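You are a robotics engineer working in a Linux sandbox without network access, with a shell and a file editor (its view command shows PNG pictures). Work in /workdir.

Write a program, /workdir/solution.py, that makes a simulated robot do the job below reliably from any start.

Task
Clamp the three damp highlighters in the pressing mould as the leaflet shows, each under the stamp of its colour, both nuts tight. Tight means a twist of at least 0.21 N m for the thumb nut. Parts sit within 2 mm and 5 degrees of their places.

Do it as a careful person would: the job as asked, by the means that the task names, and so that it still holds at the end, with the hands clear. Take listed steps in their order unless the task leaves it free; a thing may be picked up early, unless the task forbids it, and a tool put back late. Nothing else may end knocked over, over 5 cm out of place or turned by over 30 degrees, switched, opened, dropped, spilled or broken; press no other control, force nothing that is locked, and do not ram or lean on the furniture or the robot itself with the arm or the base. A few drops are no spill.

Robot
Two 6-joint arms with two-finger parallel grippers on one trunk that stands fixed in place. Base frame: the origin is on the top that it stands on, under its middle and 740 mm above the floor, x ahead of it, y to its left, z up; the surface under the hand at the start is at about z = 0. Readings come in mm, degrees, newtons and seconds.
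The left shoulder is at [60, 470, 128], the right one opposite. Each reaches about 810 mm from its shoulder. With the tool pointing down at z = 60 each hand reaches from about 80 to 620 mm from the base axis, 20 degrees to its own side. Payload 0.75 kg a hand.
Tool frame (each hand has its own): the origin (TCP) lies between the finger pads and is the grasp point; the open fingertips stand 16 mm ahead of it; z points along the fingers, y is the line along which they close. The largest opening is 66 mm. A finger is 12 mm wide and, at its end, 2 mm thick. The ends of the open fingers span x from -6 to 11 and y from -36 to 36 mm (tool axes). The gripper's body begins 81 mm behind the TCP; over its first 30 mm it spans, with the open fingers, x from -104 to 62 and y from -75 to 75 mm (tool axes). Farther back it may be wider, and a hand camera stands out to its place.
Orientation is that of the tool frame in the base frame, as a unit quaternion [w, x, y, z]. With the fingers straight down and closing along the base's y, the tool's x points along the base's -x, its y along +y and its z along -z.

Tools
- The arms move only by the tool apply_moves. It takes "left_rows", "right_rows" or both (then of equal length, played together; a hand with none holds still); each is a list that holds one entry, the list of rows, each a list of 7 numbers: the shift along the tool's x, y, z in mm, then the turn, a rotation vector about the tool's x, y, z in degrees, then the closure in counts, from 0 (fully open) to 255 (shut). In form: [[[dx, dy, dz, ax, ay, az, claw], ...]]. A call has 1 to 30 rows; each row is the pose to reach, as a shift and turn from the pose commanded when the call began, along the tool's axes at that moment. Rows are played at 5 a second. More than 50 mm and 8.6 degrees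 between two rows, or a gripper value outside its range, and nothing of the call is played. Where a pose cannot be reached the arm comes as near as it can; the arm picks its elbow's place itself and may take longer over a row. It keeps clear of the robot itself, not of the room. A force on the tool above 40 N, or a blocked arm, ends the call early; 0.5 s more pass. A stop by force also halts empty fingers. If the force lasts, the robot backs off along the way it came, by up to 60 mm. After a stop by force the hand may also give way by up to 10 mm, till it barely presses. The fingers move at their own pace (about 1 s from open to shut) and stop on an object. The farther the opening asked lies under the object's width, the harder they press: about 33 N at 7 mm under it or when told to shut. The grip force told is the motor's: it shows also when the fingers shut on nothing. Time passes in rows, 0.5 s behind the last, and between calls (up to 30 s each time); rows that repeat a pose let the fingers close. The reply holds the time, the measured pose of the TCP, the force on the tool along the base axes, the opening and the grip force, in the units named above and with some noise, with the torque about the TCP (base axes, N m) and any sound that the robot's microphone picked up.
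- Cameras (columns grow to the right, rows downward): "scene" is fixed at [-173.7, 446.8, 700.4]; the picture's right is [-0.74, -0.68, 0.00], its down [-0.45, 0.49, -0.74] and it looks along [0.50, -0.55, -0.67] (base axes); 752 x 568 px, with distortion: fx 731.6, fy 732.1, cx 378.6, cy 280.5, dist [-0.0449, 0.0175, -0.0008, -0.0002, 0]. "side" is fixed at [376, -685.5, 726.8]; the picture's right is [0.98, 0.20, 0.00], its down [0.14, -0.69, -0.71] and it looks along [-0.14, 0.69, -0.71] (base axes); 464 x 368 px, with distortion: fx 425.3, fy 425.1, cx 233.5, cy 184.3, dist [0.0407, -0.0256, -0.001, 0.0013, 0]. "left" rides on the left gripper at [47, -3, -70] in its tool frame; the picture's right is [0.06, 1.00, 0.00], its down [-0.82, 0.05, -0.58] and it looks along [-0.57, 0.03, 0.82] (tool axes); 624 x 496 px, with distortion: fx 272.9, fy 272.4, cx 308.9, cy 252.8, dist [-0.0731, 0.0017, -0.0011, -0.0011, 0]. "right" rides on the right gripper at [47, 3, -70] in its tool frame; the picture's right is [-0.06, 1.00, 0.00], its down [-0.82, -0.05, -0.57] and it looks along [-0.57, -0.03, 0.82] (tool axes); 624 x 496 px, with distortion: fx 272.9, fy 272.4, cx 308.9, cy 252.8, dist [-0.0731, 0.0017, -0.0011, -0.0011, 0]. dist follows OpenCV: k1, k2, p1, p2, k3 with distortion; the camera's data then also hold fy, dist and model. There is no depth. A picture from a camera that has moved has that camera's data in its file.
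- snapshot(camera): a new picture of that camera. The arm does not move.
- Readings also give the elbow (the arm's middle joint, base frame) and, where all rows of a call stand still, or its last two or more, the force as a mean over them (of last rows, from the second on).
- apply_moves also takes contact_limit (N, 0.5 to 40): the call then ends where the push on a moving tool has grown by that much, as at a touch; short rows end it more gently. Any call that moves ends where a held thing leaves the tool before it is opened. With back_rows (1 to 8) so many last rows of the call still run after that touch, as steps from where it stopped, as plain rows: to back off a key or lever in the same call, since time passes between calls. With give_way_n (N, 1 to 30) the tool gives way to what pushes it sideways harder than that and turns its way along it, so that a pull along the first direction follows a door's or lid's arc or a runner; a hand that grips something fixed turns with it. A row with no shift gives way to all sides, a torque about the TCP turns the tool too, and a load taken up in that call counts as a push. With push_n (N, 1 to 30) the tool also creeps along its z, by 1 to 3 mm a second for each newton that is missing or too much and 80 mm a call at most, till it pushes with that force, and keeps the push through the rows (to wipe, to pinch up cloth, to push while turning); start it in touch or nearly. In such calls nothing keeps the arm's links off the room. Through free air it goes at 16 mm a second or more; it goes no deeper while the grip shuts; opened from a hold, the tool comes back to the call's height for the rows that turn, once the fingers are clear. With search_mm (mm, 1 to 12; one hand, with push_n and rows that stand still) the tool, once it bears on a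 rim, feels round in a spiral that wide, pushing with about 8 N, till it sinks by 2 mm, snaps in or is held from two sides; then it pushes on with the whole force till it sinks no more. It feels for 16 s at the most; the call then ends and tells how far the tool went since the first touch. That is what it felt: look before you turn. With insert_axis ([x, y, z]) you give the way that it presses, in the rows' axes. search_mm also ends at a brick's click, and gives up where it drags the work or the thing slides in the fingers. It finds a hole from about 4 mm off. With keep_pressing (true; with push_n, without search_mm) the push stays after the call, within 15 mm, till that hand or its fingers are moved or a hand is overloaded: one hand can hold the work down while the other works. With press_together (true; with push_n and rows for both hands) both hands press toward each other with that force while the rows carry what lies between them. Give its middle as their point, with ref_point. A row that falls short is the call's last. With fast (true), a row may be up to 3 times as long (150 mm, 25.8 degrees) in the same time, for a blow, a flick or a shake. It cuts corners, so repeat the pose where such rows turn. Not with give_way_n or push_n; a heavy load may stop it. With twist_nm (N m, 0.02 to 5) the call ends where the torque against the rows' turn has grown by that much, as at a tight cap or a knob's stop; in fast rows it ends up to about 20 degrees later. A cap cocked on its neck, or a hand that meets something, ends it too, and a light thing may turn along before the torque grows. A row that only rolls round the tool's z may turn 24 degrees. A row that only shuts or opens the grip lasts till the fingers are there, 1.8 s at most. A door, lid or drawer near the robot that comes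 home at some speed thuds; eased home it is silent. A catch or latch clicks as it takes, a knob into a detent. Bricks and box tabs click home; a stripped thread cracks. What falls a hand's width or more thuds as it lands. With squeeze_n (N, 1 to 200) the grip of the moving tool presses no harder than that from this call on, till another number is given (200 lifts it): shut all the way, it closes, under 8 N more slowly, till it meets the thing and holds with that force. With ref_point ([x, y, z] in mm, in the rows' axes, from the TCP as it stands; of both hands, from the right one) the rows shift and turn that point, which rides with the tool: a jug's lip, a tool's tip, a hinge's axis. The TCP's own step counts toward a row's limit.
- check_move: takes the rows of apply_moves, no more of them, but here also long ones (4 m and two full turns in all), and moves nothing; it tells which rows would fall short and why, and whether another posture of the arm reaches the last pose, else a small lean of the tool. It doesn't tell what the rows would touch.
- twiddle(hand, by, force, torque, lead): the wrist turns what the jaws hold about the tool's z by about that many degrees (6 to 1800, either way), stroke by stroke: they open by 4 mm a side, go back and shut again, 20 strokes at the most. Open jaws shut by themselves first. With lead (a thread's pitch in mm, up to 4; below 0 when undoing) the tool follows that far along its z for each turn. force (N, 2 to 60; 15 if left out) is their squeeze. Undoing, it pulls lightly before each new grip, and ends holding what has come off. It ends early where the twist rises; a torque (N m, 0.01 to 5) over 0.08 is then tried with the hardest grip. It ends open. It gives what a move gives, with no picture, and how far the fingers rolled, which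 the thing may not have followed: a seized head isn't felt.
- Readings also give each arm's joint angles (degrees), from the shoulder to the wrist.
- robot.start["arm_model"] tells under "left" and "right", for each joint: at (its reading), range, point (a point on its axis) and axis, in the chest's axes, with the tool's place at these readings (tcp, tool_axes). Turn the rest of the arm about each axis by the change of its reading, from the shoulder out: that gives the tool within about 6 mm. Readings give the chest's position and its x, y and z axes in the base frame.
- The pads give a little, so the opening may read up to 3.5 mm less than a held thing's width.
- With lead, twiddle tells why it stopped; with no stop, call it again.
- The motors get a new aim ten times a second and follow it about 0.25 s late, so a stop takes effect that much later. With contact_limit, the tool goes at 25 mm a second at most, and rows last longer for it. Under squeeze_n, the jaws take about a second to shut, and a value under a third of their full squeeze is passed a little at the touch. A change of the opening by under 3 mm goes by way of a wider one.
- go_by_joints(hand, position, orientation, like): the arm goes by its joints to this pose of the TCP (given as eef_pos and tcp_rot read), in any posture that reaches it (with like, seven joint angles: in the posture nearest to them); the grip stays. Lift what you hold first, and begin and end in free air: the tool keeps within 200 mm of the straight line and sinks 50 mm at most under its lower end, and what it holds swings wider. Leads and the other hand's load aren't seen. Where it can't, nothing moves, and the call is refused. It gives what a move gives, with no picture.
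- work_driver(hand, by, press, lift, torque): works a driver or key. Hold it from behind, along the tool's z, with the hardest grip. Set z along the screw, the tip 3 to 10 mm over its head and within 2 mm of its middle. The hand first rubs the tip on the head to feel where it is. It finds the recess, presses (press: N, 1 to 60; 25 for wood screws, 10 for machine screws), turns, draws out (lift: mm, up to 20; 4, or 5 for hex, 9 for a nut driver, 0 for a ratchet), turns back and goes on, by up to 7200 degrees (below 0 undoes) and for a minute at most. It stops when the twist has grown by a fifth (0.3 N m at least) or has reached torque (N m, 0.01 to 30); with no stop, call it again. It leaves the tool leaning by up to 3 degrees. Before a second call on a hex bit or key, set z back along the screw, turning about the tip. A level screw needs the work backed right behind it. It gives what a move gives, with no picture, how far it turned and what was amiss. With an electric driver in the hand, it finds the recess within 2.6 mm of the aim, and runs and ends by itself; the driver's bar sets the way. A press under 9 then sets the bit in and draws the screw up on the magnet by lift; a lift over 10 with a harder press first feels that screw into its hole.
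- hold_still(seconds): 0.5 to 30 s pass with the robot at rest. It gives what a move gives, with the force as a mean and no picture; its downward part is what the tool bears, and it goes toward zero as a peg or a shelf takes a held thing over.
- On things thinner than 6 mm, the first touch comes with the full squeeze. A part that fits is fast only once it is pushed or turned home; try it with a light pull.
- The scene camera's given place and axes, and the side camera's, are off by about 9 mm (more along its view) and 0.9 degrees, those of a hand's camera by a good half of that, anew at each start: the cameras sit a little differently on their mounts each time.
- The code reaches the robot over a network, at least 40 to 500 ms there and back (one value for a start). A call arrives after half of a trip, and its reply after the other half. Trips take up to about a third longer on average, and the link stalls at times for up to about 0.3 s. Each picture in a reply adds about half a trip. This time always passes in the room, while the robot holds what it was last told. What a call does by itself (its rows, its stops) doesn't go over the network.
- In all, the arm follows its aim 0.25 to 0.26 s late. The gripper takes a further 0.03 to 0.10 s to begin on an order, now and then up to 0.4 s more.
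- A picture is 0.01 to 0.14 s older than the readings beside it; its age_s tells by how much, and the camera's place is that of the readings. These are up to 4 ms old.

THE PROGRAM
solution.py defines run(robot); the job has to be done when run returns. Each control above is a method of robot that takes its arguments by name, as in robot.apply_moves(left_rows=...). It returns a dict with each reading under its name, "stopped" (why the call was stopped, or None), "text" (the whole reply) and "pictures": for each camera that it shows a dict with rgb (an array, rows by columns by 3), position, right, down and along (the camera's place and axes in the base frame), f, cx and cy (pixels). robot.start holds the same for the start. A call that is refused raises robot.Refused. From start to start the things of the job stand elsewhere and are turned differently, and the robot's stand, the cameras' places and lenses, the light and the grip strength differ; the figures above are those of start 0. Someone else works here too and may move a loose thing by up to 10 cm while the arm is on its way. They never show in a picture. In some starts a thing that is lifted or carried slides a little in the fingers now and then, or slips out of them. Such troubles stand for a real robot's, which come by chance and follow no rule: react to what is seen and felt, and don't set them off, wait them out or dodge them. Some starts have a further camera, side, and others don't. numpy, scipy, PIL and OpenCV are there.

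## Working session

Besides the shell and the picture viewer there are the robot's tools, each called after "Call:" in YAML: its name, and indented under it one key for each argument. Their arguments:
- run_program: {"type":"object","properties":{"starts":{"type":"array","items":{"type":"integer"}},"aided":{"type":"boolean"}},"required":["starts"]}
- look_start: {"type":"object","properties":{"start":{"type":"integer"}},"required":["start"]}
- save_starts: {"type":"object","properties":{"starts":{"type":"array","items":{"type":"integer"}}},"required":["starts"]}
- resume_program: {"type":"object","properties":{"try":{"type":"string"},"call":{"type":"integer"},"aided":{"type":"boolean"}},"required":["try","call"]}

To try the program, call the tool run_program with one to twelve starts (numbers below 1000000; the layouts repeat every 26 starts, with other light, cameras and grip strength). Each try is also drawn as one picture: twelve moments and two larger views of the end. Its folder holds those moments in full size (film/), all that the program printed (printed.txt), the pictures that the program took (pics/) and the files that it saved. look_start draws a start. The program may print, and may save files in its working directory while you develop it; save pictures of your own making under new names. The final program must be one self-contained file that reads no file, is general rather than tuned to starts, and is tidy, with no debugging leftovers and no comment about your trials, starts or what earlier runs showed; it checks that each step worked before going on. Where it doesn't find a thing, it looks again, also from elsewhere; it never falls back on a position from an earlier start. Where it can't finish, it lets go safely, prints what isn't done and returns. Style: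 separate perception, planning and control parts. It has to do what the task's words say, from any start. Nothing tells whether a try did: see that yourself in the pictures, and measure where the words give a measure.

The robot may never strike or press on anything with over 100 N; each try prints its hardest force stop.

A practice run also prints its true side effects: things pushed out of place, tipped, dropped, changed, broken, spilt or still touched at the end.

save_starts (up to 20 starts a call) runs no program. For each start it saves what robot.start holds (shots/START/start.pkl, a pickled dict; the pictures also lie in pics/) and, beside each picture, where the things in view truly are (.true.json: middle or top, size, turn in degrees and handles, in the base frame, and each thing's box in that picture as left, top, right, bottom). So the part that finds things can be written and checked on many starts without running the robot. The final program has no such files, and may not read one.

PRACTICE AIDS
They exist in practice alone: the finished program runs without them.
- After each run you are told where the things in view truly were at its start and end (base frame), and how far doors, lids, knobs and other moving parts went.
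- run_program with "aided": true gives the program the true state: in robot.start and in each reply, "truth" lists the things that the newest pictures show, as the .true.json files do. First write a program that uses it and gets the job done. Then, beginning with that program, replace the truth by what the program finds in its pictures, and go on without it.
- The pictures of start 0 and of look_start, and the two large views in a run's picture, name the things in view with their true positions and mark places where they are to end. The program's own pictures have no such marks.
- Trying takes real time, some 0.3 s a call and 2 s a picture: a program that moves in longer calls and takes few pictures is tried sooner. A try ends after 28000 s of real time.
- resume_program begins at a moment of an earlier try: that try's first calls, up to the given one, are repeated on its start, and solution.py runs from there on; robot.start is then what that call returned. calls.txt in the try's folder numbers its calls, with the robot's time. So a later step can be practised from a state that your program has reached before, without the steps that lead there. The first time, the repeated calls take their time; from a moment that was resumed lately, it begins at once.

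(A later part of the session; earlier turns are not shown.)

```bash
cd /workdir; cat src/d_scene.py dev/hooks.py
```

```text
# --------------------------------------------------------------------------------------
# Perception: the scene
# --------------------------------------------------------------------------------------

HANDS = ("left", "right")
WORKSPACE = (20, 640, -500, 400)
FIRM = 0.01


class Scene:
    """Where the things are, and how the arms and their cameras err."""

    def __init__(self, start):
        self.eyes = {hand: Eye(start, hand) for hand in HANDS}
        self.board = Thing("board", board_shape())
        self.mould = Thing("mould base", mould_shape())
        self.leaflet = Thing("leaflet", leaflet_shape())
        self.pans = {colour: Thing(colour + " pan", pan_shape(colour)) for colour in POCKETS}
        self.plate = Thing("guide plate", plate_shape())
        self.stamps = {colour: Thing(colour + " stamp", stamp_shape(colour)) for colour in POCKETS}
        self.bar = Thing("clamp bar", bar_shape())
        self.nuts = [Thing(name, nut_shape()) for name in ("first nut", "second nut")]
        self.parts = [*self.pans.values(), self.plate, *self.stamps.values(), self.bar, *self.nuts]
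        self.fixtures = [Thing("post", post_shape(), np.eye(4))] + [
            Thing("arm's foot", foot_shape(), pose((*eye.kinematics.shoulder[:2], 0)))
            for eye in self.eyes.values()]
        self.pedestals = []
        self.board.spread = np.array([30, 30, FIRM, FIRM, FIRM, 5])
        self.mould.spread = np.array([10, 10, 0.3, 0.05, 0.05, 3])
        self.estimate = Estimate([self.board, self.mould] + [
            item for eye in self.eyes.values() for item in (eye.error, eye.mount)])

    def known(self, hand=None):
        """The things whose place is known, with what this hand holds."""
        return [thing for thing in [self.mould, self.leaflet] + self.parts
                if thing.pose is not None and thing.holder in (None, hand)]

    def in_mould(self, thing):
        return inverse(self.mould.pose) @ thing.pose

    def ground(self, points):
        """The height of the table or board under points."""
        if self.board.pose is None:
            return np.zeros(points.shape[:-1])
        local = (points[..., :2] - self.board.pose[:2, 3]) @ self.board.pose[:2, :2]
        return BOARD_TOP * (self.board.shape.footprint.distance(local) < 0)

    def surface(self, points, ignored):
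        """The height of what lies right under points."""
        result = self.ground(points)
        for thing in self.known():
            if thing is not ignored:
                area, _, high = thing.shape.solids[0]
                inside = area.distance(transform(inverse(thing.pose), points)) < 0
                result = np.maximum(result, inside * (thing.pose[2, 3] + high))
        return result

    def sightings(self, pictures, things, reach, fingers=False):
        result = []
        for picture in pictures:
            picture.refresh()
            for thing in things + (picture.fingers if fingers and picture.opening > 60 else []):
                others = [other for other in self.known(picture.eye.hand) if other is not thing]
                result.append(sight(picture, thing, others, reach))
        return result

    def fit_landmarks(self, pictures, things, reaches, fingers=False):
        return self.estimate.fit(lambda reach: self.sightings(pictures, things, reach, fingers),
                                 reaches, [picture.slack for picture in pictures])

    def calibrate(self, pictures):
        """Finds board and mould in some overviews, and with them each arm's errors."""
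        prior = self.estimate.covariance
        self.fit_landmarks(pictures, [], (40, 25, 15, 8, 4), fingers=True)
        found = next(Plan(pictures, WORKSPACE, self.ground, 8).candidates(self.board.shape), None)
        if not found:
            return False
        self.board.pose = found[1]
        self.fit_landmarks(pictures, [self.board], (40, 25, 14, 8, 4, 3))
        self.balance(pictures)
        window = self.window(self.board.pose, 200)
        if not any(self.find(self.mould, Plan([picture], window, self.ground, 2.5))
                   for picture in pictures):
            return False
        self.mould.pose = level_pose(*self.mould.pose[:2, 3], BOARD_TOP, yaw_of(self.mould.pose))
        self.estimate.covariance = prior
        self.fit_landmarks(pictures, [self.board, self.mould], (10, 6, 4, 3, 2), fingers=True)
        return support(self.sightings(pictures, [self.mould], 2))[0] > 0.7

    def balance(self, pictures):
        """Takes the board's colour in each camera as its grey."""
        grid = np.stack(np.meshgrid(np.arange(-270, 271, 10), np.arange(-130, 131, 10), [BOARD_TOP]), -1)
        points = transform(self.board.pose, grid[:, :, 0])
        for eye in self.eyes.values():
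            own, colours = [picture for picture in pictures if picture.eye is eye], []
            for picture in own:
                pixels, shown = picture.project(points)
                colours.append(picture.colours(pixels)[shown & ~picture.behind_fingers(points, 3.0)])
            eye.grey = eye.grey * np.median(np.vstack(colours), axis=0)

    def survey(self, pictures):
        """Searches the whole table for the things that are not known yet."""
        for things, cell in (([self.leaflet, self.plate, self.bar], 4),
                             ([*self.pans.values(), *self.stamps.values(), *self.nuts], 2)):
            plan = Plan(pictures, WORKSPACE, self.ground, cell)
            for thing in things:
                if thing.pose is None and self.find(thing, plan):
                    self.note_pedestal(thing)

    def note_pedestal(self, thing):
        if thing in self.pans.values() and thing.pose[2, 3] > BOARD_TOP + 4:
            self.pedestals.append(Thing("pedestal", pedestal_shape(),
                                        level_pose(*thing.pose[:2, 3], BOARD_TOP)))

    def register(self, picture):
        """Corrects the arm's errors, and follows the mould, which stands loose on the board."""
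        before, landmarks = self.mould.pose, [self.board, self.mould]
        self.estimate.loosen(self.mould, (0.4, 0.4, 0, 0, 0, 0.15))
        self.fit_landmarks([picture], landmarks, (8, 4, 2.5, 2))
        share, count = support(self.sightings([picture], [self.mould], 2))
        if count > 40 and share < 0.5 and self.find_mould([picture]):
            self.estimate.loosen(self.mould, (3, 3, 0, 0, 0, 1))
            self.fit_landmarks([picture], landmarks, (8, 4, 2.5, 2))
        for part in self.parts:
            if part.seated:
                part.pose = self.mould.pose @ inverse(before) @ part.pose

    def find_mould(self, pictures):
        """Searches the board for the mould's labels; without a clear find nothing changes."""
        plan = Plan(pictures, self.window(self.board.pose, 260), self.ground, 2.5)
        for _, frame in itertools.islice(plan.candidates(self.mould.shape), 2):
            before, self.mould.pose = self.mould.pose, frame
            if self.refine(self.mould, pictures, (8, 8, 0.3, 0.05, 0.05, 5), 9) > 0.7:
                return True
            self.mould.pose = before
        return False

    @staticmethod
    def window(frame, radius):
        x, y = frame[:2, 3]
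        return x - radius, x + radius, y - radius, y + radius

    def backing(self, thing, pictures):
        """How well pictures bear out a thing's pose, from 0 to 1."""
        share, count = support(self.sightings(pictures, [thing], 2))
        return share * min(count / 25, 1)

    def refine(self, thing, pictures, spread, error):
        """Fits one thing that is at most about so far off; returns the backing of the result."""
        pixels = max(error * picture.focal[0] / distance(picture.camera, thing.place(picture))
                     for picture in pictures)
        reaches = [reach for reach in (pixels, 0.7 * pixels, 0.4 * pixels) if reach > FINE]
        thing.spread = np.array(spread, float)
        Estimate([thing]).fit(lambda reach: self.sightings(pictures, [thing], reach),
                              reaches + [5, 4, 2.5, 2])
        return self.backing(thing, pictures)

    def best_fit(self, thing, pictures, guesses, error=5):
        """Fits from (pose, spread) guesses, likeliest first; a later one must be clearly better."""
        best = (-1.0, None)
        for thing.pose, spread in guesses:
            share = self.refine(thing, pictures, spread, error)
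            if share > best[0] + 0.12:
                best = share, thing.pose
            if best[0] > 0.85:
                break
        thing.pose = best[1]
        return best[0]

    def on_edge(self, thing):
        """Whether it lies across the board's edge, where it may be tipped."""
        outline = thing.shape.footprint.outline(5.0)[0]
        points = transform(inverse(self.board.pose) @ thing.pose, np.c_[outline, 0 * outline[:, 0]])
        away = self.board.shape.footprint.distance(points)
        return away.min() < 1 and away.max() > -1

    def relocate(self, thing, pictures):
        """Fits a thing that is roughly known to close pictures; mostly it lies flat."""
        guesses = [(thing.pose, (5, 5, 4, 10, 10, 4))]
        if not self.on_edge(thing):
            x, y, z = thing.pose[:3, 3]
            floor, yaw = self.ground(thing.pose[:3, 3]), yaw_of(thing.pose)
            guesses.insert(0, (level_pose(x, y, floor, yaw), (5, 5, 0.6, 0.5, 0.5, 4))
                           if abs(z - floor) < 4 else (level_pose(x, y, z, yaw), (5, 5, 4, 1, 1, 4)))
        return self.best_fit(thing, pictures, guesses)

    def relocate_held(self, thing, picture, firm):
        """Fits a held part, which may have slid or swung between the pads."""
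        held, pad = thing.pose, pose(FINGERTIP - (0, 0, 4))
        guesses = [(held, (1.5, 0.5, 0.4, 0.15, 0.15, 0.3) if firm else (2, 0.5, 1.0, 1.5, 3, 1.5))]
        for across, down, swing in ((0, 4, 0), (0, 10, 0), (-7, 2, 0), (7, 2, 0), (0, 0, -12),
                                    (0, 0, 12), (0, 16, 0), (0, 4, -28), (0, 4, 28)):
            guesses.append((pad @ pose((across, 0, down), (0, swing, 0)) @ inverse(pad) @ held,
                            (4, 0.5, 4, 1.5, 8, 1.5)))
        return self.best_fit(thing, [picture], guesses)

    def taken(self, thing, points, raised):
        """Where a thing cannot lie: on its twin, or on the ground where something else is."""
        result = np.zeros(points.shape[:-1], bool)
        for other in self.known() + self.fixtures:
            twin = thing in self.nuts and other in self.nuts
            if other is not thing and (twin or not raised):
                local = (points - other.pose[:2, 3]) @ other.pose[:2, :2]
                result |= other.shape.solids[0][0].distance(local) < 5
        return result

    def find(self, thing, plan, raised=False):
        """Searches a plan for a thing; where it is not found, its place becomes unknown."""
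        thing.pose, best = None, (0.0, None)
        found = plan.candidates(thing.shape, self.taken(thing, plan.grid, raised))
        for score, frame in itertools.islice(found, 6):
            if best[0] > score + 0.9:
                break
            thing.pose = frame
            top = transform(frame, [(0, 0, thing.shape.height / 2)])
            pictures = [picture for picture in plan.pictures if picture.project(top)[1][0]]
            share = self.refine(thing, pictures or plan.pictures, (8, 8, 5, 6, 6, 5), 9)
            if share > 0.6 + 0.1 * raised and score + share > max(best[0], 1.1):
                best = score + share, thing.pose
        thing.pose = best[1]
        return thing.pose is not None

    def find_near(self, thing, pictures, place):
        """Searches round a place: on the ground first, then on top of other things."""
        window, cell = self.window(place, 150), 2 if len(thing.shape.yaws) == 1 else 4
        for rise in (0, 12, 24, 45, 72):
            plan = Plan(pictures, window, lambda points: self.ground(points) + rise, cell)
            if self.find(thing, plan, rise > 0):
                return True
        return False

# ---- development hooks (not part of the final program) ----
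import pickle as _pk, time as _tm, traceback as _tb
np.set_printoptions(suppress=True,precision=1,linewidth=220)
cv2.setNumThreads(1)
_D={'truth':{},'job':None,'n':0,'out':[], 'save':True}
def say(*a):
    j=_D['job']; line=f"[{_D['n']} {j.link.reply['time_s'] if j else 0:.0f}s] "+' '.join(f'{x:.2f}' if isinstance(x,(float,np.floating)) else str(x) for x in a)
    _D['out'].append(line)
    if _D.get('echo'): print(line)
class _Spy:
    def __init__(s,robot): s.r=robot; s.start=robot.start; s.Refused=robot.Refused; s.log=[]
    def __getattr__(s,name):
        def f(**kw):
            _D['n']+=1
            j=_D['job']; now=j.link.reply.get('time_s',0) if j else 0; t0=_D.setdefault('t0',now)
            if now-t0>_D.get('tmax',1800) or len(s.log)>1600: raise RuntimeError('DEV GUARD')
            try: r=getattr(s.r,name)(**kw)
            except s.r.Refused as e:
                s.log.append((name,kw,('refused',str(e)))); say('REFUSED',name,e); raise
            c={k:v for k,v in r.items() if k!='pictures'}
            c['pictures']={k:{**p,'rgb':cv2.imencode('.png',p['rgb'])[1]} for k,p in r.get('pictures',{}).items()} if _D['save'] else {}
            s.log.append((name,kw,c))
            if r.get('truth'): _D['truth']=r['truth']
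            extra=(r['text'].split('time_s')[0]+' '.join(r['text'].split('chest axes')[-1].split('\n')[1:])).strip() if name!='snapshot' else ''
            if r.get('stopped') or (extra and extra not in _D.setdefault('seen',set())) or name not in('apply_moves','snapshot'):
                say('reply',name,r.get('stopped'),'|',extra[:400]); _D.setdefault('seen',set()).add(extra)
            return r
        return f
def _wrap(cls,name,after):
    if not hasattr(cls,name): return
    old=getattr(cls,name)
    def new(self,*a,**k):
        r=old(self,*a,**k); after(self,r,*a,**k); return r
    setattr(cls,name,new)
def _p(P): return 'None' if P is None else f"{P[:3,3]} yaw {yaw_of(P):.1f} tilt {P[:2,2]/RAD}"
def _true(t):
    nm=t.name.replace('first ','').replace('second ','')
    L=[x for x in _D['truth'] if nm in x['name'] and 'centre' in x]
    if not L or t.pose is None: return ''
    P=_D['job'].hands[t.holder].tool()@t.pose if t.holder else t.pose
    c=transform(P,(0,0,t.shape.height/2)); x=min(L,key=lambda x:np.linalg.norm(np.array(x['centre'])-c))
    return f"| est-true {c-x['centre']} ttilt {x.get('tilt')} tz {x.get('foot_top_z')}"
def _shot(t,pic,tag):
    if _D.get('draw'): _D['draw'](t,pic,tag)
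def _held(t): return pose(turn=DOWN)@t.pose
def _inm(t):
    s=_D['job'].scene
    return '' if t.pose is None else f"in mould {(inverse(s.mould.pose)@t.pose)[:3,3]}"
def _tm_rel(t):
    nm=t.name.replace('first ','').replace('second ','')
    M=[x for x in _D['truth'] if 'mould base' in x['name']]; L=[x for x in _D['truth'] if nm in x['name'] and 'centre' in x]
    if not M or not L: return ''
    x=min(L,key=lambda x:np.linalg.norm(np.array(x['centre'])-M[0]['centre'])); return f"| true rel {np.array(x['centre'])-M[0]['centre']} tilt {x.get('tilt')}"
_wrap(Scene,'find',lambda s,r,t,plan,*a,**k:say('find',t.name,a,_p(t.pose),_true(t)))
_wrap(Scene,'find_mould',lambda s,r,*a,**k:say('FIND MOULD',r,_p(s.mould.pose)))
_wrap(Scene,'relocate',lambda s,r,t,pics,*a,**k:say(' reloc',t.name,r,_p(t.pose),_true(t)))
_wrap(Scene,'relocate_held',lambda s,r,t,pic,*a,**k:say(' held',t.name,r,_p(_held(t)),'w',pic.opening,_true(t)))
_wrap(Scene,'calibrate',lambda s,r,*a:say('calib',r,_p(s.mould.pose)))
_wrap(Planner,'next_move',lambda s,r,step,*a,**k:say('choose',step.part.name,r[0],'lean',round(tilt_of(r[1]@pose(turn=DOWN))),'spot',None if r[2] is None else r[2][:2,3]))
_wrap(Hand,'held_offsets',lambda s,r,step:say(' PROBE',step.part.name,'beside',r[0],'over entry',r[1]-step.entry,'F',s.reading('contact_force')))
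_wrap(NutHand,'turn_nut',lambda s,r,nut,angle:(_D.setdefault('tw',[]).append(f"{r:.0f}:{s.twist():.2f}/{s.opening():.1f}"),abs(angle)>25 and say(' turn',_D['tw'].pop(),_inm(nut),'F',s.reading('contact_force'))))
_wrap(NutHand,'stroke',lambda s,r,nut,torque:say(' STROKE',nut.name,torque,'rolled',r[0],'peak',r[1],'grip',s.reading('grip_force'),'F',s.reading('contact_force'),' '.join(_D.pop('tw',[])[-14:])))
_wrap(Job,'is_seated',lambda s,r,step,*a,**k:say(' SEATED',step.part.name,r,None if step.part.pose is None else (np.round(step.offsets(inverse(s.scene.mould.pose)@step.part.pose),2).tolist(),_inm(step.part),round(tilt_of(step.part.pose),1)),_tm_rel(step.part)))
_wrap(Arm,'follow',lambda s,r,goals,*a,**k:_D.get('moves') and say('   move',s.hand,len(goals),goals[-1][:3,3],'err',difference(s.tool(),goals[-1]),'F',s.link.reply[s.hand+'_contact_force']))
_wrap(Arm,'nudge',lambda s,r,goal,point,sinking,*a,**k:_D.get('moves') and say('   nudge',s.hand,sinking,'err',transform(s.tool(),point)-transform(goal,point),difference(s.tool(),goal)[3:],'F',s.link.reply[s.hand+'_contact_force']))
_wrap(Arm,'settle',lambda s,r,goal,point,tol,band,*a,**k:(r[0]>tol or abs(r[1])>band) and say('  UNSETTLED',np.array(r),tol,band))
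_wrap(NutHand,'gauge_nut',lambda s,r,nut:say(' GAUGE',_inm(nut),_true(nut),[(x.get('yaw'),x['foot_top_z'][0]) for x in _D['truth'] if ('nut' in x['name'] or 'bar' in x['name'] or 'mould base' in x['name']) and 'centre' in x]))
_osb=Setback.__init__
def _nsb(self,*a): _osb(self,*a); say('SETBACK',*a)
Setback.__init__=_nsb
_oi=Job.__init__
def _ni(self,robot): _oi(self,robot); _D['job']=self
Job.__init__=_ni
def _state(j):
    s=j.scene
    return dict(n=_D['n'],active=j.active.hand,start=_D['start'],seated=[t.name for t in s.parts if t.seated],things={t.name:t.pose for t in [s.board,s.mould,s.leaflet]+s.parts},ped=[p.pose for p in s.pedestals],cov=s.estimate.covariance,
        eyes={h:(e.error.values,e.mount.pose,e.grey) for h,e in s.eyes.items()},arms={h:(a.command,a.side,a.friction.extra_play,a.claw) for h,a in j.hands.items()})
def _restore(j,d):
    s=j.scene
    for t in [s.board,s.mould,s.leaflet]+s.parts: t.pose=d['things'][t.name]; t.seated=t.name in d.get('seated',())
    s.pedestals=[Thing('pedestal',pedestal_shape(),p) for p in d['ped']]; s.estimate.covariance=d['cov']
    for h,e in s.eyes.items(): e.error.values,e.mount.pose,e.grey=d['eyes'][h]
    for h,a in j.hands.items():
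        c,a.side,l,a.claw=d['arms'][h]
        if isinstance(l,dict): a.command,a.friction.extra_play,a.guessed=c-(l[1]+l[-1])/2,(l[1]-l[-1])/2,False
        else: a.command,a.friction.extra_play,a.guessed=c,l,False
    j.active=j.hands[d.get('active','right')]
_oin=Job.install
def _nin(self,step,*a,**k):
    _D.setdefault('ck',{}).setdefault(self.steps.index(step),_pk.loads(_pk.dumps(_state(self)))); say('=== STEP',self.steps.index(step),step.part.name,'cpu',_tm.process_time())
    return _oin(self,step,*a,**k)
Job.install=_nin
_ot=Job.tighten
def _nt(self,*a,**k):
    _D.setdefault('ck',{}).setdefault(10,_pk.loads(_pk.dumps(_state(self)))); say('=== STEP 10 tighten cpu',_tm.process_time())
    return _ot(self,*a,**k)
Job.tighten=_nt
def resumed(robot,path,k):
    d=_pk.load(open(path,'rb'))[k]; now=robot.start; robot.start=d['start']; _D['start']=d['start']; _D['n']=d['n']
    j=Job(robot); _restore(j,d); j.link.reply=now if 'left_eef_pos' in now else j.link.call('hold_still',seconds=0.5); return j
_run=run
def run(robot):
    spy=_Spy(robot); t0=_tm.process_time(); _D['moves']=True
    _D['start']={**robot.start,'pictures':{h:p for h,p in robot.start['pictures'].items() if h in HANDS}}
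    try: _run(spy)
    except Exception: say(_tb.format_exc()); print(_tb.format_exc()[-400:])
    finally:
        say('cpu',_tm.process_time()-t0)
        if _D['save']:
            open('trace.txt','w').write('\n'.join(_D['out'])+'\n'); _pk.dump((robot.start,spy.log),open('log.pkl','wb')); _pk.dump(_D.get('ck'),open('ck.pkl','wb'))
```

```bash
cd /workdir; cat src/a_geom.py src/b_shapes.py
```

```text
"""Clamps three highlighter pans in the pressing mould.

Order of work, as on the leaflet: pans, guide plate, stamps, clamp bar, thumb nuts.
Lengths are in millimetres and angles in degrees; a pose is a 4 x 4 matrix.
"""
import itertools
from dataclasses import dataclass

import cv2
import numpy as np
from scipy import ndimage
from scipy.linalg import block_diag

# --------------------------------------------------------------------------------------
# Geometry
# --------------------------------------------------------------------------------------

RAD = np.pi / 180
UP = np.array([0.0, 0.0, 1.0])


def unit(v):
    return v / np.maximum(np.linalg.norm(v, axis=-1, keepdims=True), 1e-12)


def wrap(angle, period=360.0):
    return (angle + period / 2) % period - period / 2


def rotation(vector):
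    """The matrix of a rotation vector."""
    return cv2.Rodrigues(np.asarray(vector, float) * RAD)[0]


def rotation_vector(matrix):
    half = np.array([matrix[2, 1] - matrix[1, 2], matrix[0, 2] - matrix[2, 0],
                     matrix[1, 0] - matrix[0, 1]]) / 2
    cosine = (np.trace(matrix) - 1) / 2
    if cosine < -0.99:
        return cv2.Rodrigues(np.ascontiguousarray(matrix))[0].ravel() / RAD
    return unit(half) * np.arctan2(np.linalg.norm(half), cosine) / RAD


def pose(position=(0, 0, 0), turn=(0, 0, 0)):
    """A pose from a position and a rotation vector or matrix."""
    result = np.eye(4)
    result[:3, :3] = turn if np.ndim(turn) == 2 else rotation(turn)
    result[:3, 3] = position
    return result


def level_pose(x, y, z, yaw=0.0):
    return pose((x, y, z), (0, 0, yaw))


def quaternion_pose(position, quaternion):
    w, axis = quaternion[0], np.array(quaternion[1:], float)
    return pose(position, unit(axis) * 2 * np.arctan2(np.linalg.norm(axis), w) / RAD)


def inverse(frame):
    return pose(-frame[:3, :3].T @ frame[:3, 3], frame[:3, :3].T)


def transform(frame, points):
    return np.asarray(points, float) @ frame[:3, :3].T + frame[:3, 3]


def nudged(frame, change):
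    """The pose shifted by change[:3] and turned about its origin by change[3:] (outer axes)."""
    return pose(frame[:3, 3] + change[:3], rotation(change[3:]) @ frame[:3, :3])


def shifted(frame, x=0.0, y=0.0, z=0.0):
    return pose((x, y, z)) @ frame


def difference(goal, frame):
    """The change for which nudged(frame, change) is the goal."""
    return np.r_[goal[:3, 3] - frame[:3, 3], rotation_vector(goal[:3, :3] @ frame[:3, :3].T)]


def yaw_of(frame):
    return np.arctan2(frame[1, 0], frame[0, 0]) / RAD


def tilt_of(frame):
    return np.arccos(np.clip(frame[2, 2], -1, 1)) / RAD


def distance(first, second):
    return float(np.linalg.norm(first[:3, 3] - second[:3, 3]))


def box_corners(low, high):
    return np.array(list(itertools.product(*zip(low, high))), float)


class Kinematics:
    """The chain of one arm, as the motors' readings describe it."""

    def __init__(self, start, hand):
        model = start["arm_model"][hand]
        chest = pose(start["chest position"], np.array(start["chest axes"], float).T)
        self.used = [j for j, axis in enumerate(model["axis"]) if any(axis)]
        self.home = np.array(model["at"], float)[self.used]
        self.limits = np.array(model["range"], float)[self.used]
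        self.axes = unit(np.array(model["axis"], float)[self.used]) @ chest[:3, :3].T
        self.points = transform(chest, np.array(model["point"], float)[self.used])
        left, _, right = np.linalg.svd(np.array(model["tool_axes"], float).T)
        self.tool = chest @ pose(model["tcp"], left @ right)
        self.shoulder, elbow, wrist = self.points[[1, 2, 4]]
        self.length = np.linalg.norm(elbow - self.shoulder) + np.linalg.norm(wrist - elbow)
        self.wrist_in_tool = transform(inverse(self.tool), wrist)
        self.roll_sense = np.sign(self.axes[5] @ self.tool[:3, 2])

    def chain(self, joints):
        """The tool's pose, and a point on each joint's axis with its direction."""
        turn, shift = np.eye(3), np.zeros(3)
        points, axes = np.empty((6, 3)), np.empty((6, 3))
        for j, (axis, point) in enumerate(zip(self.axes, self.points)):
            points[j], axes[j] = turn @ point + shift, turn @ axis
            turn = turn @ rotation(axis * (joints[j] - self.home[j]))
            shift = points[j] - turn @ point
        return pose(shift, turn) @ self.tool, points, axes

    def forward(self, joints):
        return self.chain(joints)[0]

    def jacobian(self, joints):
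        tool, points, axes = self.chain(joints)
        return tool, np.vstack([np.cross(axes, tool[:3, 3] - points).T * RAD, axes.T])

    def solve(self, goal, joints):
        """The joints near the given ones that bring the tool to the goal."""
        joints = np.array(joints, float)
        for _ in range(40):
            tool, jacobian = self.jacobian(joints)
            error = difference(goal, tool)
            step = np.linalg.solve(jacobian.T @ jacobian + 1e-4 * np.eye(6), jacobian.T @ error)
            largest = np.abs(step).max()
            joints += step * min(1.0, 20.0 / max(largest, 1e-9))
            if largest < 1e-3:
                break
        return joints

    def spare_reach(self, tool):
        """By how much the arm is short of being stretched straight at this tool pose."""
        return self.length - np.linalg.norm(transform(tool, self.wrist_in_tool) - self.shoulder)


# --------------------------------------------------------------------------------------
# What the things look like
# --------------------------------------------------------------------------------------


def ramp(values, zero, one):
    return np.clip((values - zero) / (one - zero), 0, 1)


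def brightest(colours):
    return np.maximum(np.maximum(colours[..., 0], colours[..., 1]), colours[..., 2])


def hue(colours):
    """Red over green and green over blue, as logarithms; the grey board has (0, 0)."""
    logs = np.log(colours + 0.04)
    return logs[..., 0] - logs[..., 1], logs[..., 1] - logs[..., 2]


def tint(angle, tolerance, faint, full):
    """A colour by its direction from grey; glare may wash it out down to faint."""
    def likeness(colours):
        red, yellow = hue(colours)
        return (ramp(np.abs(np.arctan2(yellow, red) / RAD - angle), tolerance + 5, tolerance - 3)
                * ramp(np.hypot(red, yellow), faint, full) * ramp(brightest(colours), 0.25, 0.45))
    return likeness


def greyness(colours):
    return ramp(np.hypot(*hue(colours)), 0.22, 0.12)


def whiteness(colours):
    return greyness(colours) * ramp(colours[..., 2], 1.25, 1.7)


def darkness(colours):
    return ramp(brightest(colours), 0.9, 0.5)


def gloom(colours):
    return ramp(np.log(brightest(colours) + 0.02), -0.3, -1.8)


def blueness(colours):
    return ramp(sum(hue(colours)), -0.18, -0.4) * ramp(colours[..., 2], 0.4, 0.7)


@dataclass(frozen=True, eq=False)
class Material:
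    """likeness tells it from afar; contrast mixes r, g, b so that it is higher inside."""
    likeness: object
    contrast: tuple
    profile: str = "step"


GREY = Material(greyness, (-1.5, 0, 1.5))
WHITE = Material(whiteness, (0, 0, 1))
BLACK = Material(darkness, (-0.6, -0.6, -0.6))
HOLE = Material(gloom, (-1, -1, -1))
BLUE = Material(blueness, (-1.4, 0, 1.4))
TINTS = {"gold": Material(tint(68, 9, 0.38, 0.52), (1, 0, -1)),
         "rose": Material(tint(-8, 16, 0.12, 0.26), (1.2, -1.2, 0)),
         "bronze": Material(tint(39, 12, 0.17, 0.32), (1.9, -2.1, 0.2))}
LIT = Material(None, (0.4, 0.4, 0.6))
METAL = Material(None, (0.4, 0.4, 0.4), "any step")
GROOVE = Material(None, (0.4, 0.4, 0.4), "line")


@dataclass(frozen=True)
class Area:
    """A rectangle with rounded corners in a thing's own x, y."""
    half_x: float
    half_y: float
    corner: float = 0.0
    x: float = 0.0
    y: float = 0.0

    def distance(self, points):
        """Negative inside."""
        along = np.abs(points[..., 0] - self.x) - self.half_x + self.corner
        across = np.abs(points[..., 1] - self.y) - self.half_y + self.corner
        return (np.hypot(np.maximum(along, 0), np.maximum(across, 0))
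                + np.minimum(np.maximum(along, across), 0) - self.corner)

    def outline(self, spacing):
        """Points round it and the outward directions there; corners are left out."""
        if self.corner == self.half_x == self.half_y:
            angles = np.linspace(0, 2 * np.pi, max(16, int(6.3 * self.corner / spacing)), False)
            outward = np.c_[np.cos(angles), np.sin(angles)]
            return self.corner * outward + (self.x, self.y), outward
        points, outward = [], []
        half = np.array([self.half_x, self.half_y])
        for normal in np.array([(1, 0), (0, 1), (-1, 0), (0, -1)]):
            along = normal[::-1]
            length = abs(half @ along) - self.corner - 2
            for step in np.linspace(-length, length, max(3, int(2 * length / spacing))):
                points.append(half * normal + step * along + (self.x, self.y))
                outward.append(normal)
        return np.array(points), np.array(outward, float)


def disc(radius, x=0.0):
    return Area(radius, radius, radius, x)


@dataclass(frozen=True)
class Pierced:
    """An area with holes in it."""
    area: Area
    holes: tuple

    def distance(self, points):
        return np.max([self.area.distance(points)]
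                      + [-hole.distance(points) for hole in self.holes], axis=0)


@dataclass
class Edge:
    """Points of an edge; side says on which side of the thing it shows (near, far, both)."""
    points: np.ndarray
    tangents: np.ndarray
    outward: np.ndarray
    material: Material
    side: str = "both"


def rim(area, z, material, side="both", spacing=3.0, hole=False):
    points, outward = area.outline(spacing)
    outward = np.c_[outward, np.zeros(len(points))] * (-1 if hole else 1)
    return Edge(np.c_[points, np.full(len(points), z)], np.cross(UP, outward), outward,
                material, side)


def silhouette(area, low, high, material, spacing=3.0):
    return [rim(area, high, material, "far", spacing), rim(area, low, material, "near", spacing)]


def block_edges(area, low, high, material, spacing=3.0):
    """A block's outline finds it; its top's rim, lit better than its walls, tells its place."""
    return [rim(area, high, material, "far", spacing), rim(area, high, LIT, "near", spacing),
            rim(area, low, Material(material.likeness, None), "near", spacing)]


def straight(start, end, outward, count, material):
    start, end = np.array(start, float), np.array(end, float)
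    return Edge(np.linspace(start, end, count), np.tile(unit(end - start), (count, 1)),
                np.tile(np.array(outward, float), (count, 1)), material)


@dataclass
class Patch:
    """The band between two distances from an area's outline, where a material is (or is not)."""
    area: Area
    z: float
    material: Material
    weight: float = 1.0
    band: tuple = (-1e3, -1.5)


@dataclass
class Shape:
    """A kind of thing. Its frame lies in the middle of its underside, x along its length."""
    footprint: Area
    height: float
    edges: list
    patches: list
    solids: list
    yaws: tuple = (0,)   # the turns in which it is searched for


BOARD_TOP = 8.0
MOULD_TOP = 16.0
POCKET_FLOOR = 13.5
STUD_TOP = 76.0
STUDS = (-87.0, 87.0)
POCKETS = {"gold": -52.0, "rose": 0.0, "bronze": 52.0}
LEAFLET_LEAN = np.tan(27 * RAD)


def board_shape():
    area = Area(280, 140, 14)
    return Shape(area, BOARD_TOP, silhouette(area, 0, BOARD_TOP, GREY, 9.0),
                 [Patch(area, BOARD_TOP, GREY, 1, (-45, 0)), Patch(area, 0, GREY, -1, (0, 35))],
                 [], range(0, 180, 5))


def mould_shape():
    area = Area(105, 42)
    edges, patches = [rim(area, MOULD_TOP + 0.2, METAL, spacing=6.0)], []
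    for colour, x in POCKETS.items():
        label = Area(21, 5, 0, x, -35)
        edges += [rim(label, MOULD_TOP + 0.4, TINTS[colour]),
                  rim(disc(22.4, x), MOULD_TOP + 0.2, GROOVE, spacing=5.0, hole=True)]
        patches += [Patch(label, MOULD_TOP, TINTS[colour], 1 / 3, (-1e3, 0)),
                    Patch(label, MOULD_TOP, TINTS[colour], -1 / 3, (4, 10))]
    solids = [(area, 0, MOULD_TOP)] + [(disc(4, x), MOULD_TOP, STUD_TOP) for x in STUDS]
    return Shape(area, STUD_TOP, edges, patches, solids, range(0, 360, 5))


def pan_shape(colour):
    area, powder, material = disc(22), disc(21.5), TINTS[colour]
    return Shape(area, 8, [rim(powder, 8, material, spacing=2.0)],
                 [Patch(powder, 8, material), Patch(powder, 8, material, -1, (3, 9))],
                 [(area, 0, 8)])


def stamp_shape(colour):
    area, knob, material = disc(21), disc(10.65), TINTS[colour]
    edges = [rim(knob, 32, Material(material.likeness, (0.7, 0.7, 0.7), "any colour"), "far", 1.5),
             rim(knob, 10.3, material, "near", 1.5), rim(area, 9.6, METAL, spacing=4.0)]
    return Shape(area, 32, edges,
                 [Patch(knob, 32, material, 0.5), Patch(knob, 20, material, 0.5),
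                  Patch(knob, 20, material, -1, (7, 14))],
                 [(area, 0, 10), (knob, 10, 32)])


def plate_shape():
    """Its wells are chamfered: the top of the wall that faces the camera is their clear edge."""
    area, wells = Area(99, 28), [disc(22.5, x) for x in POCKETS.values()]
    edges = [rim(area, 12, WHITE, "far", 4.0), rim(area, 12, LIT, "near", 4.0)]
    for well in wells:
        edges += [rim(well, 11.2, Material(WHITE.likeness, None), "far", hole=True),
                  rim(well, 11.2, LIT, "near", hole=True)]
    patches = [Patch(area, 12, WHITE, 0.5, (-6, -1)), Patch(area, 12, WHITE, -0.4, (5, 14))]
    for well in wells:
        patches += [Patch(well, 12, WHITE, 0.5 / 3, (1, 5)),
                    Patch(well, 12, WHITE, -0.6 / 3, (-1e3, -6))]
    return Shape(area, 12, edges, patches, [(Pierced(area, tuple(wells)), 0, 12)], range(0, 180, 5))


def bar_shape():
    area = Area(99, 13)
    edges = block_edges(area, 0, 10, BLUE, 4.0)
    edges += [rim(disc(4.5, x), 10, BLUE, "far", hole=True) for x in STUDS]
    patches = [Patch(area, 10, BLUE), Patch(area, 5, BLUE, -0.7, (6, 14))]
    patches += [Patch(disc(8, x), 5, BLUE, -0.3, (-1e3, 0)) for x in (-112, 112)]
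    return Shape(area, 10, edges, patches, [(area, 0, 10)], range(0, 180, 5))


def nut_shape():
    area, hole = disc(14.35), disc(4.27)
    edges = [rim(area, 16.6, BLACK, "far", 2.0), rim(hole, 17, HOLE, spacing=0.8),
             rim(disc(14.1), 5.2, Material(None, BLACK.contrast), "near", 3.0)]
    return Shape(area, 17, edges,
                 [Patch(area, 17, BLACK, 0.4), Patch(area, 8, BLACK, 0.3),
                  Patch(area, 8, BLACK, -0.7, (7, 14)),
                  Patch(hole, 17, HOLE, 1, (-1e3, -1)), Patch(hole, 17, HOLE, -1, (2, 8))],
                 [(area, 0, 17)])


def leaflet_shape():
    """It leans back from its front edge, which is its x axis."""
    def at(x, z):
        return x, LEAFLET_LEAN * z, z

    edges = [straight(at(-200, 2), at(200, 2), (0, -1, 0), 50, WHITE)]
    edges += [straight(at(x, 8), at(x, 150), (x / 210, 0, 0), 20, WHITE) for x in (-210, 210)]
    patches = [Patch(Area(210, 8, 0, 0, -12), 0, WHITE, -0.5, (-1e3, 0))]
    for z in (12, 60):
        patches += [Patch(Area(210, 6, 0, 0, at(0, z)[1]), z, WHITE, 0.5, (-1e3, 0))]
        patches += [Patch(Area(15, 6, 0, x, at(0, z)[1]), z, WHITE, -0.12, (-1e3, 0))
                    for x in (-228, 228)]
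    solids = [(Area(210, 100 - at(0, z)[1] / 2, 0, 0, 100 + at(0, z)[1] / 2), z, z + 14)
              for z in range(0, 265, 14)]
    return Shape(Area(210, 5), 265, edges, patches, solids, range(-120, -59, 2))


def pedestal_shape():
    return Shape(disc(16), 7, [], [], [(disc(16), 0, 7)])


def post_shape():
    return Shape(disc(52), 700, [], [], [(disc(52), 0, 45), (disc(42), 45, 100),
                                         (disc(25), 100, 700)])


def foot_shape():
    return Shape(disc(112), 130, [], [], [(disc(112), 0, 30), (disc(70), 30, 130)])


FINGERTIP = np.array([4.0, 0.0, 17.3])
FINGER_HULL = np.array([(9.4, -0.3, 16), (-1, -0.3, 16), (25, 4, -40), (25, 27, -40),
                        (27, 45, -58), (-29, 6, -70), (-29, 60, -70)])


def finger_shape(side):
    """The outer, inner and end edge of a finger in the tool's axes, with its pad at y = 0."""
    lines = [((9.80, 0.60, 14), (15.83, 13.74, -16), (1, 0, 1), 24),
             ((-1.93, 0.01, 13), (-15.58, 3.46, -29), (0, -1, 0), 24),
             ((7.40, -0.19, 16), (1.05, -0.23, 16), (0, -1, 0), 8)]
    edges = [straight(*np.array(line[:3]) * (1, side, 1), line[3], BLACK) for line in lines]
    return Shape(Area(6, 1), 0, edges, [], [])
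```

```bash
cd /workdir; cat dev/tr.sh; cat dev/lg.py; W=220 dev/tr.sh 018_start9 325 345 'find|reloc|SETBACK|choose|STEP'; echo; W=220 dev/tr.sh 018_start13 278 298 'find|reloc|SETBACK|choose|STEP'; grep -h "find first nut\|find second nut" runs/018_start9/trace.txt runs/018_start13/trace.txt | cut -c1-220
```

```text
#!/bin/bash
# tr.sh run from to [grep-pattern] : compact trace
awk -v a=$2 -v b=$3 '{n=substr($1,2)+0} n>=a && n<=b' /workdir/runs/$1/trace.txt | grep -E "${4:-.}" | sed -E 's/ +/ /g; s/^\[([0-9]+) [0-9]+s\]/\1/; s/\[ /[/g; s/ \]/]/g; s/np.float64//g; s/est-true/e-t/; s/guide |clamp |first |second //' | cut -c1-${W:-150}
exec(open('/workdir/dev/lib.py').read())
_C={}
def load(run):
    if run not in _C:
        _C.clear(); st,log=pickle.load(open(f'/workdir/runs/{run}/log.pkl','rb')); _C[run]=st,log,pickle.load(open(f'/workdir/runs/{run}/ck.pkl','rb'))
    return _C[run]
def rgb_of(run,n):
    r=load(run)[1][n-1][2]; h,p=list(r['pictures'].items())[0]; return cv2.imdecode(p['rgb'],1)
def scene_at(run,n):
    st,log,ck=load(run); d=max([c for c in ck.values() if c['n']<=n] or [ck[0]],key=lambda c:c['n']); s=Scene(st)
    for t in [s.board,s.mould,s.leaflet]+s.parts: t.pose=None if d['things'][t.name] is None else d['things'][t.name].copy()
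    s.estimate.covariance=d['cov'].copy()
    for h,e in s.eyes.items(): e.error.values,e.mount.pose,e.grey=[x.copy() for x in d['eyes'][h]]
    return s
def pic_at(run,n,s=None,reg=True):
    st,log,ck=load(run); s=s or scene_at(run,n); name,kw,r=log[n-1]; assert name=='snapshot',name
    h=kw['camera']; p=dict(r['pictures'][h]); p['rgb']=cv2.imdecode(p['rgb'],1)
    prev=next(l[2] for l in log[n-2::-1] if l[0]!='snapshot' and isinstance(l[2],dict))
    pic=Picture(s.eyes[h],p,prev)
    if reg: s.register(pic); pic.refresh()
    return s,pic,r.get('truth')
def crop(im,c,r,sc):
    x,y=int(c[0]),int(c[1]); im=cv2.copyMakeBorder(im,r,r,r,r,cv2.BORDER_CONSTANT); return cv2.resize(im[y:y+2*r,x:x+2*r],None,fx=sc,fy=sc,interpolation=cv2.INTER_CUBIC)
def label(im,t):
    im=np.ascontiguousarray(im); cv2.putText(im,str(t),(4,14),0,0.5,(255,255,0),1,cv2.LINE_AA); return im
329 === STEP 9 nut cpu 38.97
329 choose nut right lean 0 spot None
333 reloc nut 1.00 [198.3 -120.5 8.3] yaw 75.0 tilt [0.1 -0.1] | e-t [-0.6 -1.5 -0.2] ttilt 0 tz [8.0, 25.0]
335 reloc nut 0.54 [198.3 -120.6 8.3] yaw 75.0 tilt [0.1 -0.1] | e-t [-1.7 -65.6 -0.2] ttilt 0 tz [8.0, 25.0]
335 SETBACK the nut has moved
339 find nut (False,) [199.1 -55.9 8.6] yaw 0.0 tilt [0.3 -0.4] | e-t [-0.8 -0.9 0.1] ttilt 0 tz [8.0, 25.0]
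339 choose nut right lean 0 spot None
342 reloc nut 1.00 [199.1 -56. 8.3] yaw 75.0 tilt [0. -0.] | e-t [-0.9 -1. -0.2] ttilt 0 tz [8.0, 25.0]
344 reloc nut 0.98 [199.1 -55.9 8.6] yaw 75.0 tilt [0. -0.1] | e-t [-0.9 -0.9 0.1] ttilt 0 tz [8.0, 25.0]

282 reloc nut 0.98 [197.8 -10.7 7.9] yaw 74.7 tilt [-0. 0.1] | e-t [-2.2 0.4 -0.6] ttilt 0 tz [8.0, 25.0]
282 choose nut left lean 0 spot None
286 reloc nut 1.00 [197.6 -11.1 7.8] yaw -75.3 tilt [-0. 0.] | e-t [-2.4 -0.1 -0.7] ttilt 0 tz [8.0, 25.0]
288 reloc nut 0.50 [197.7 -11.1 7.8] yaw -75.3 tilt [-0. 0.] | e-t [-3.3 66.9 -0.7] ttilt 0 tz [8.0, 25.0]
288 SETBACK the nut has moved
292 find nut (False,) [198.9 -81.6 5.9] yaw -0.0 tilt [0.1 -0.4] | e-t [-2.1 -1.7 -2.6] ttilt 0 tz [8.0, 25.0]
292 choose nut left lean 0 spot None
295 reloc nut 1.00 [198.6 -80.3 7.9] yaw -75.0 tilt [0. 0.1] | e-t [-2.4 -0.3 -0.6] ttilt 0 tz [8.0, 25.0]
297 reloc nut 0.97 [198.7 -80.4 7.8] yaw -75.0 tilt [0.1 0.2] | e-t [-2.3 -0.4 -0.7] ttilt 0 tz [8.0, 25.0]
[14 30s] find first nut () [ 218.1 -188.     8.5] yaw -0.0 tilt [ 1.  -0.5] | est-true [ 0.3 -2.1  0. ] ttilt 0 tz [8.0, 25.0]
[14 30s] find second nut () [ 198.9 -120.6    8.5] yaw -0.0 tilt [ 0.8 -2.1] | est-true [-0.  -1.9  0. ] ttilt 0 tz [8.0, 25.0]
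[339 595s] find second nut (False,) [199.1 -55.9   8.6] yaw 0.0 tilt [ 0.3 -0.4] | est-true [-0.8 -0.9  0.1] ttilt 0 tz [8.0, 25.0]
[14 24s] find first nut () [ 346.  -353.5    0.3] yaw -0.1 tilt [ 1.8 -0.3] | est-true [-3.7 -1.5 -0.2] ttilt 0 tz [0.0, 17.0]
[14 24s] find second nut () [ 427.4 -248.4    8.7] yaw -0.0 tilt [ 1.8 -0.7] | est-true [-3.4 -1.5  0.2] ttilt 0 tz [8.0, 25.0]
[292 412s] find first nut (False,) [198.9 -81.6   5.9] yaw -0.0 tilt [ 0.1 -0.4] | est-true [-2.1 -1.7 -2.6] ttilt 0 tz [8.0, 25.0]
```

```bash
cd /workdir; for r in 8 9 10 13; do echo "-- $r"; W=250 dev/tr.sh 018_start$r 0 2000 'STROKE|STEP 10'; done
```

```text
-- 8
417 === STEP 10 tighten cpu 44.72
447 STROKE nut 0.13 rolled 298.58 peak 0.07 grip 31.50 F [1.7, 2.7, -0.2] 20:0.01/28.6 20:0.01/28.6 20:0.05/28.6 20:0.03/28.6 20:0.07/28.6 20:0.06/28.6 20:0.04/28.6 20:0.02/28.6 20:0.02/28.6 20:0.03/28.6 20:0.03/28.6 20:0.05/28.6 20:0.03/28.6 9:0.07/
473 STROKE nut 0.13 rolled 299.68 peak 0.06 grip 30.70 F [-0.7, -0.9, -0.7] 20:0.00/28.8 20:0.00/28.8 20:0.03/28.8 20:0.01/28.8 20:0.04/28.8 20:0.01/28.8 20:0.01/28.8 20:0.05/28.8 20:0.06/28.8 20:0.03/28.8 20:0.03/28.8 20:0.05/28.8 20:0.03/28.8 10:0.
484 STROKE nut 0.13 rolled 38.51 peak 0.32 grip 30.80 F [1.5, 0.6, -0.9] 2:0.06/28.9 4:0.03/28.9 8:0.05/28.9 15:0.18/28.7 10:0.45/28.4
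522 STROKE nut 0.13 rolled 299.36 peak 0.12 grip 30.60 F [1.6, -2.5, -6.3] 20:0.05/28.3 20:0.04/28.3 20:0.06/28.3 20:0.09/28.3 18:0.04/28.3 20:0.08/28.3 19:0.05/28.3 20:0.02/28.3 20:0.04/28.3 20:0.04/28.3 20:0.05/28.3 20:0.03/28.3 20:0.10/28.3 12:0.1
537 STROKE nut 0.13 rolled 4.85 peak 0.17 grip 30.90 F [-1.7, -1.6, -2.0] 1:0.16/28.3 4:0.19/28.3
569 STROKE nut 0.31 rolled 154.71 peak 0.32 grip 30.70 F [0.4, -0.1, -1.0] 20:0.13/28.8 15:0.12/28.8 16:0.13/28.8 15:0.19/28.8 10:0.16/28.8 13:0.18/28.8 10:0.28/28.8 3:0.24/28.8 6:0.24/28.8 6:0.29/28.8 3:0.30/28.8 3:0.27/28.9 3:0.33/28.8 3:0.30/28.9
583 STROKE nut 0.31 rolled 3.42 peak 0.40 grip 30.70 F [2.4, -4.7, -0.6] 0:0.36/28.2 3:0.44/28.1
597 STROKE nut 0.31 rolled 3.99 peak 0.32 grip 30.60 F [-0.2, 0.6, 6.2] 1:0.33/28.7 3:0.30/28.7
-- 9
411 === STEP 10 tighten cpu 42.56
437 STROKE nut 0.13 rolled 299.30 peak 0.06 grip 33.10 F [2.9, 5.2, 0.3] 20:0.06/28.8 20:0.06/28.8 20:0.02/28.8 20:0.00/28.8 20:0.02/28.8 20:0.04/28.8 20:0.04/28.8 19:0.02/28.8 20:0.03/28.8 20:0.05/28.8 20:0.04/28.8 20:0.02/28.8 20:0.01/28.8 10:0.06/
461 STROKE nut 0.13 rolled 299.32 peak 0.16 grip 32.60 F [-2.4, -3.1, 0.8] 20:0.08/29.1 19:0.02/29.1 20:-0.04/29.1 20:-0.01/29.1 20:0.04/29.1 20:0.03/29.1 20:0.05/29.1 20:0.02/29.1 20:0.03/29.1 20:0.03/29.1 20:0.02/29.1 20:0.08/29.1 19:0.10/29.1 12:0
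505 STROKE nut 0.13 rolled 298.87 peak 0.06 grip 33.00 F [1.7, -2.7, 2.2] 20:0.03/28.4 20:0.02/28.5 20:0.03/28.5 20:0.05/28.5 20:0.07/28.5 20:0.04/28.5 20:0.05/28.5 20:0.06/28.5 20:0.05/28.5 20:0.01/28.5 20:0.04/28.5 20:0.04/28.6 20:0.03/28.5 9:0.04/
528 STROKE nut 0.13 rolled 283.54 peak 0.20 grip 33.20 F [-2.6, 4.5, -0.2] 16:0.03/28.3 20:0.07/28.3 20:0.06/28.3 20:0.02/28.3 20:0.01/28.3 20:0.05/28.3 20:0.04/28.3 20:0.04/28.3 20:0.04/28.3 20:0.05/28.3 20:0.04/28.3 20:0.08/28.3 19:0.12/28.3 16:0.2
557 STROKE nut 0.31 rolled 127.87 peak 0.26 grip 32.70 F [0.8, 0.2, -0.1] 2:0.03/28.7 4:0.05/28.7 8:0.09/28.7 16:0.10/28.7 17:0.10/28.7 18:0.11/28.7 17:0.14/28.7 14:0.21/28.7 8:0.18/28.7 11:0.20/28.7 9:0.25/28.7 5:0.27/28.7
568 STROKE nut 0.31 rolled 12.42 peak 0.33 grip 33.10 F [2.1, 3.2, 0.6] 1:0.27/28.7 3:0.24/28.7 6:0.31/28.7 3:0.36/28.7
586 STROKE nut 0.31 rolled 3.55 peak 0.35 grip 32.90 F [0.5, 1.8, -1.0] 0:0.37/28.7 3:0.33/28.7
601 STROKE nut 0.31 rolled 7.86 peak 0.34 grip 33.30 F [3.3, 3.3, 0.0] 2:0.14/28.3 3:0.33/28.2 3:0.34/28.0
-- 10
415 === STEP 10 tighten cpu 43.65
442 STROKE nut 0.13 rolled 299.33 peak 0.06 grip 33.30 F [0.9, 2.3, -3.2] 20:0.05/28.0 20:0.04/28.0 20:0.07/28.0 20:0.03/28.0 20:0.03/28.0 20:0.03/28.0 20:0.06/27.9 20:0.02/28.0 20:0.02/28.0 20:0.03/28.0 20:0.04/28.0 20:0.04/28.0 20:0.01/28.0 10:0.00
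465 STROKE nut 0.13 rolled 282.81 peak 0.28 grip 33.00 F [-0.7, -2.1, 0.6] 15:0.03/28.0 21:0.04/28.0 20:0.04/28.0 20:0.03/28.0 20:0.07/27.9 20:0.02/27.9 20:0.03/27.9 20:0.03/27.9 20:0.03/27.9 20:0.07/27.9 20:0.04/27.9 20:0.04/27.9 20:0.13/27.9 14:0.4
503 STROKE nut 0.13 rolled 299.31 peak 0.08 grip 33.20 F [-1.9, 0.7, -9.6] 20:0.05/28.1 20:0.05/28.1 20:0.04/28.1 20:0.04/28.1 20:0.08/28.1 19:-0.03/28.2 20:0.03/28.2 20:0.03/28.2 20:0.02/28.2 20:0.03/28.2 20:0.05/28.1 20:0.06/28.2 20:0.05/28.2 10:0.
523 STROKE nut 0.13 rolled 179.75 peak 0.24 grip 33.20 F [0.0, -1.7, -0.1] 2:0.02/28.0 4:0.03/28.0 8:0.02/28.0 16:0.05/28.0 20:0.09/28.0 18:0.07/28.0 20:0.05/28.0 20:0.05/28.0 20:0.04/28.0 20:0.04/28.0 20:0.15/28.0 12:0.34/28.0
551 STROKE nut 0.31 rolled 119.70 peak 0.31 grip 33.40 F [3.7, 5.8, -1.5] 8:0.11/28.0 16:0.11/28.0 16:0.16/28.0 13:0.15/28.0 13:0.16/28.0 12:0.19/28.0 10:0.25/28.0 5:0.31/28.0 3:0.30/28.0 3:0.26/28.0 4:0.25/28.0 5:0.30/28.0 3:0.29/28.0 3:0.33/28.0
566 STROKE nut 0.31 rolled 3.02 peak 0.36 grip 33.10 F [-1.4, 1.9, 0.7] 1:0.30/28.0 2:0.43/28.0
583 STROKE nut 0.31 rolled 9.31 peak 0.33 grip 32.90 F [-0.7, -0.5, 0.6] 1:0.32/28.2 3:0.29/28.2 3:0.32/28.2 3:0.34/28.2
-- 13
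436 === STEP 10 tighten cpu 46.21
463 STROKE nut 0.13 rolled 299.04 peak 0.07 grip 21.00 F [0.8, 2.7, -5.5] 20:0.04/29.0 20:0.02/29.0 20:0.02/29.0 20:0.07/29.0 20:0.05/29.0 20:0.01/29.0 20:0.06/29.0 20:0.05/29.0 20:0.08/29.0 19:0.06/29.0 20:0.09/29.0 19:0.01/29.0 20:0.04/29.0 12:0.01
486 STROKE nut 0.13 rolled 278.81 peak 0.23 grip 20.60 F [-2.0, -1.6, 3.3] 16:0.04/29.0 20:0.04/29.0 20:0.04/29.0 20:0.05/29.0 20:0.05/29.0 20:0.05/29.0 20:0.01/29.0 20:0.07/29.0 20:0.02/29.0 20:0.04/29.0 20:0.02/29.0 20:0.04/29.0 20:0.19/29.0 10:0.2
522 STROKE nut 0.13 rolled 300.08 peak 0.06 grip 20.80 F [-1.1, -0.9, -1.1] 20:0.06/28.2 20:0.06/28.2 20:0.05/28.1 20:0.02/28.1 20:0.03/28.1 20:0.01/28.1 20:0.05/28.1 20:0.02/28.1 20:0.03/28.1 20:0.01/28.1 20:0.06/28.1 20:0.03/28.1 20:0.07/28.1 10:0.
542 STROKE nut 0.13 rolled 188.63 peak 0.17 grip 21.00 F [-2.4, 1.0, 0.0] 2:-0.01/28.2 4:0.04/28.2 8:0.07/28.2 16:0.05/28.2 20:0.01/28.2 20:0.03/28.2 20:0.03/28.2 20:0.06/28.2 20:0.04/28.2 20:0.03/28.2 20:0.07/28.2 19:0.26/28.2
572 STROKE nut 0.31 rolled 137.21 peak 0.25 grip 21.10 F [-0.8, -0.3, 0.1] 1:0.10/29.0 4:0.08/29.0 8:0.07/29.0 16:0.08/29.0 19:0.13/29.0 15:0.15/29.0 13:0.15/29.0 13:0.24/29.2 6:0.22/29.2 7:0.24/29.2 6:0.26/29.2 4:0.21/29.2 9:0.08/28.7 16:0.32/28.4
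585 STROKE nut 0.31 rolled 41.13 peak 0.29 grip 21.00 F [-0.2, -5.3, 0.8] 1:0.21/29.0 5:0.14/29.0 8:0.19/28.1 10:0.32/28.1 3:0.25/28.0 6:0.12/27.9 10:0.23/27.1
596 STROKE nut 0.31 rolled 7.67 peak 0.33 grip 20.80 F [1.4, -0.6, -0.1] 1:0.26/28.7 4:0.32/28.6 3:0.34/28.6
613 STROKE nut 0.31 rolled 14.73 peak 0.40 grip 20.60 F [2.9, -7.1, -0.6] 1:0.14/28.9 4:0.07/28.8 6:0.41/28.9 3:0.39/28.3
627 STROKE nut 0.31 rolled 3.45 peak 0.34 grip 21.00 F [1.3, 1.5, 8.8] 0:0.36/28.2 3:0.32/28.2
```

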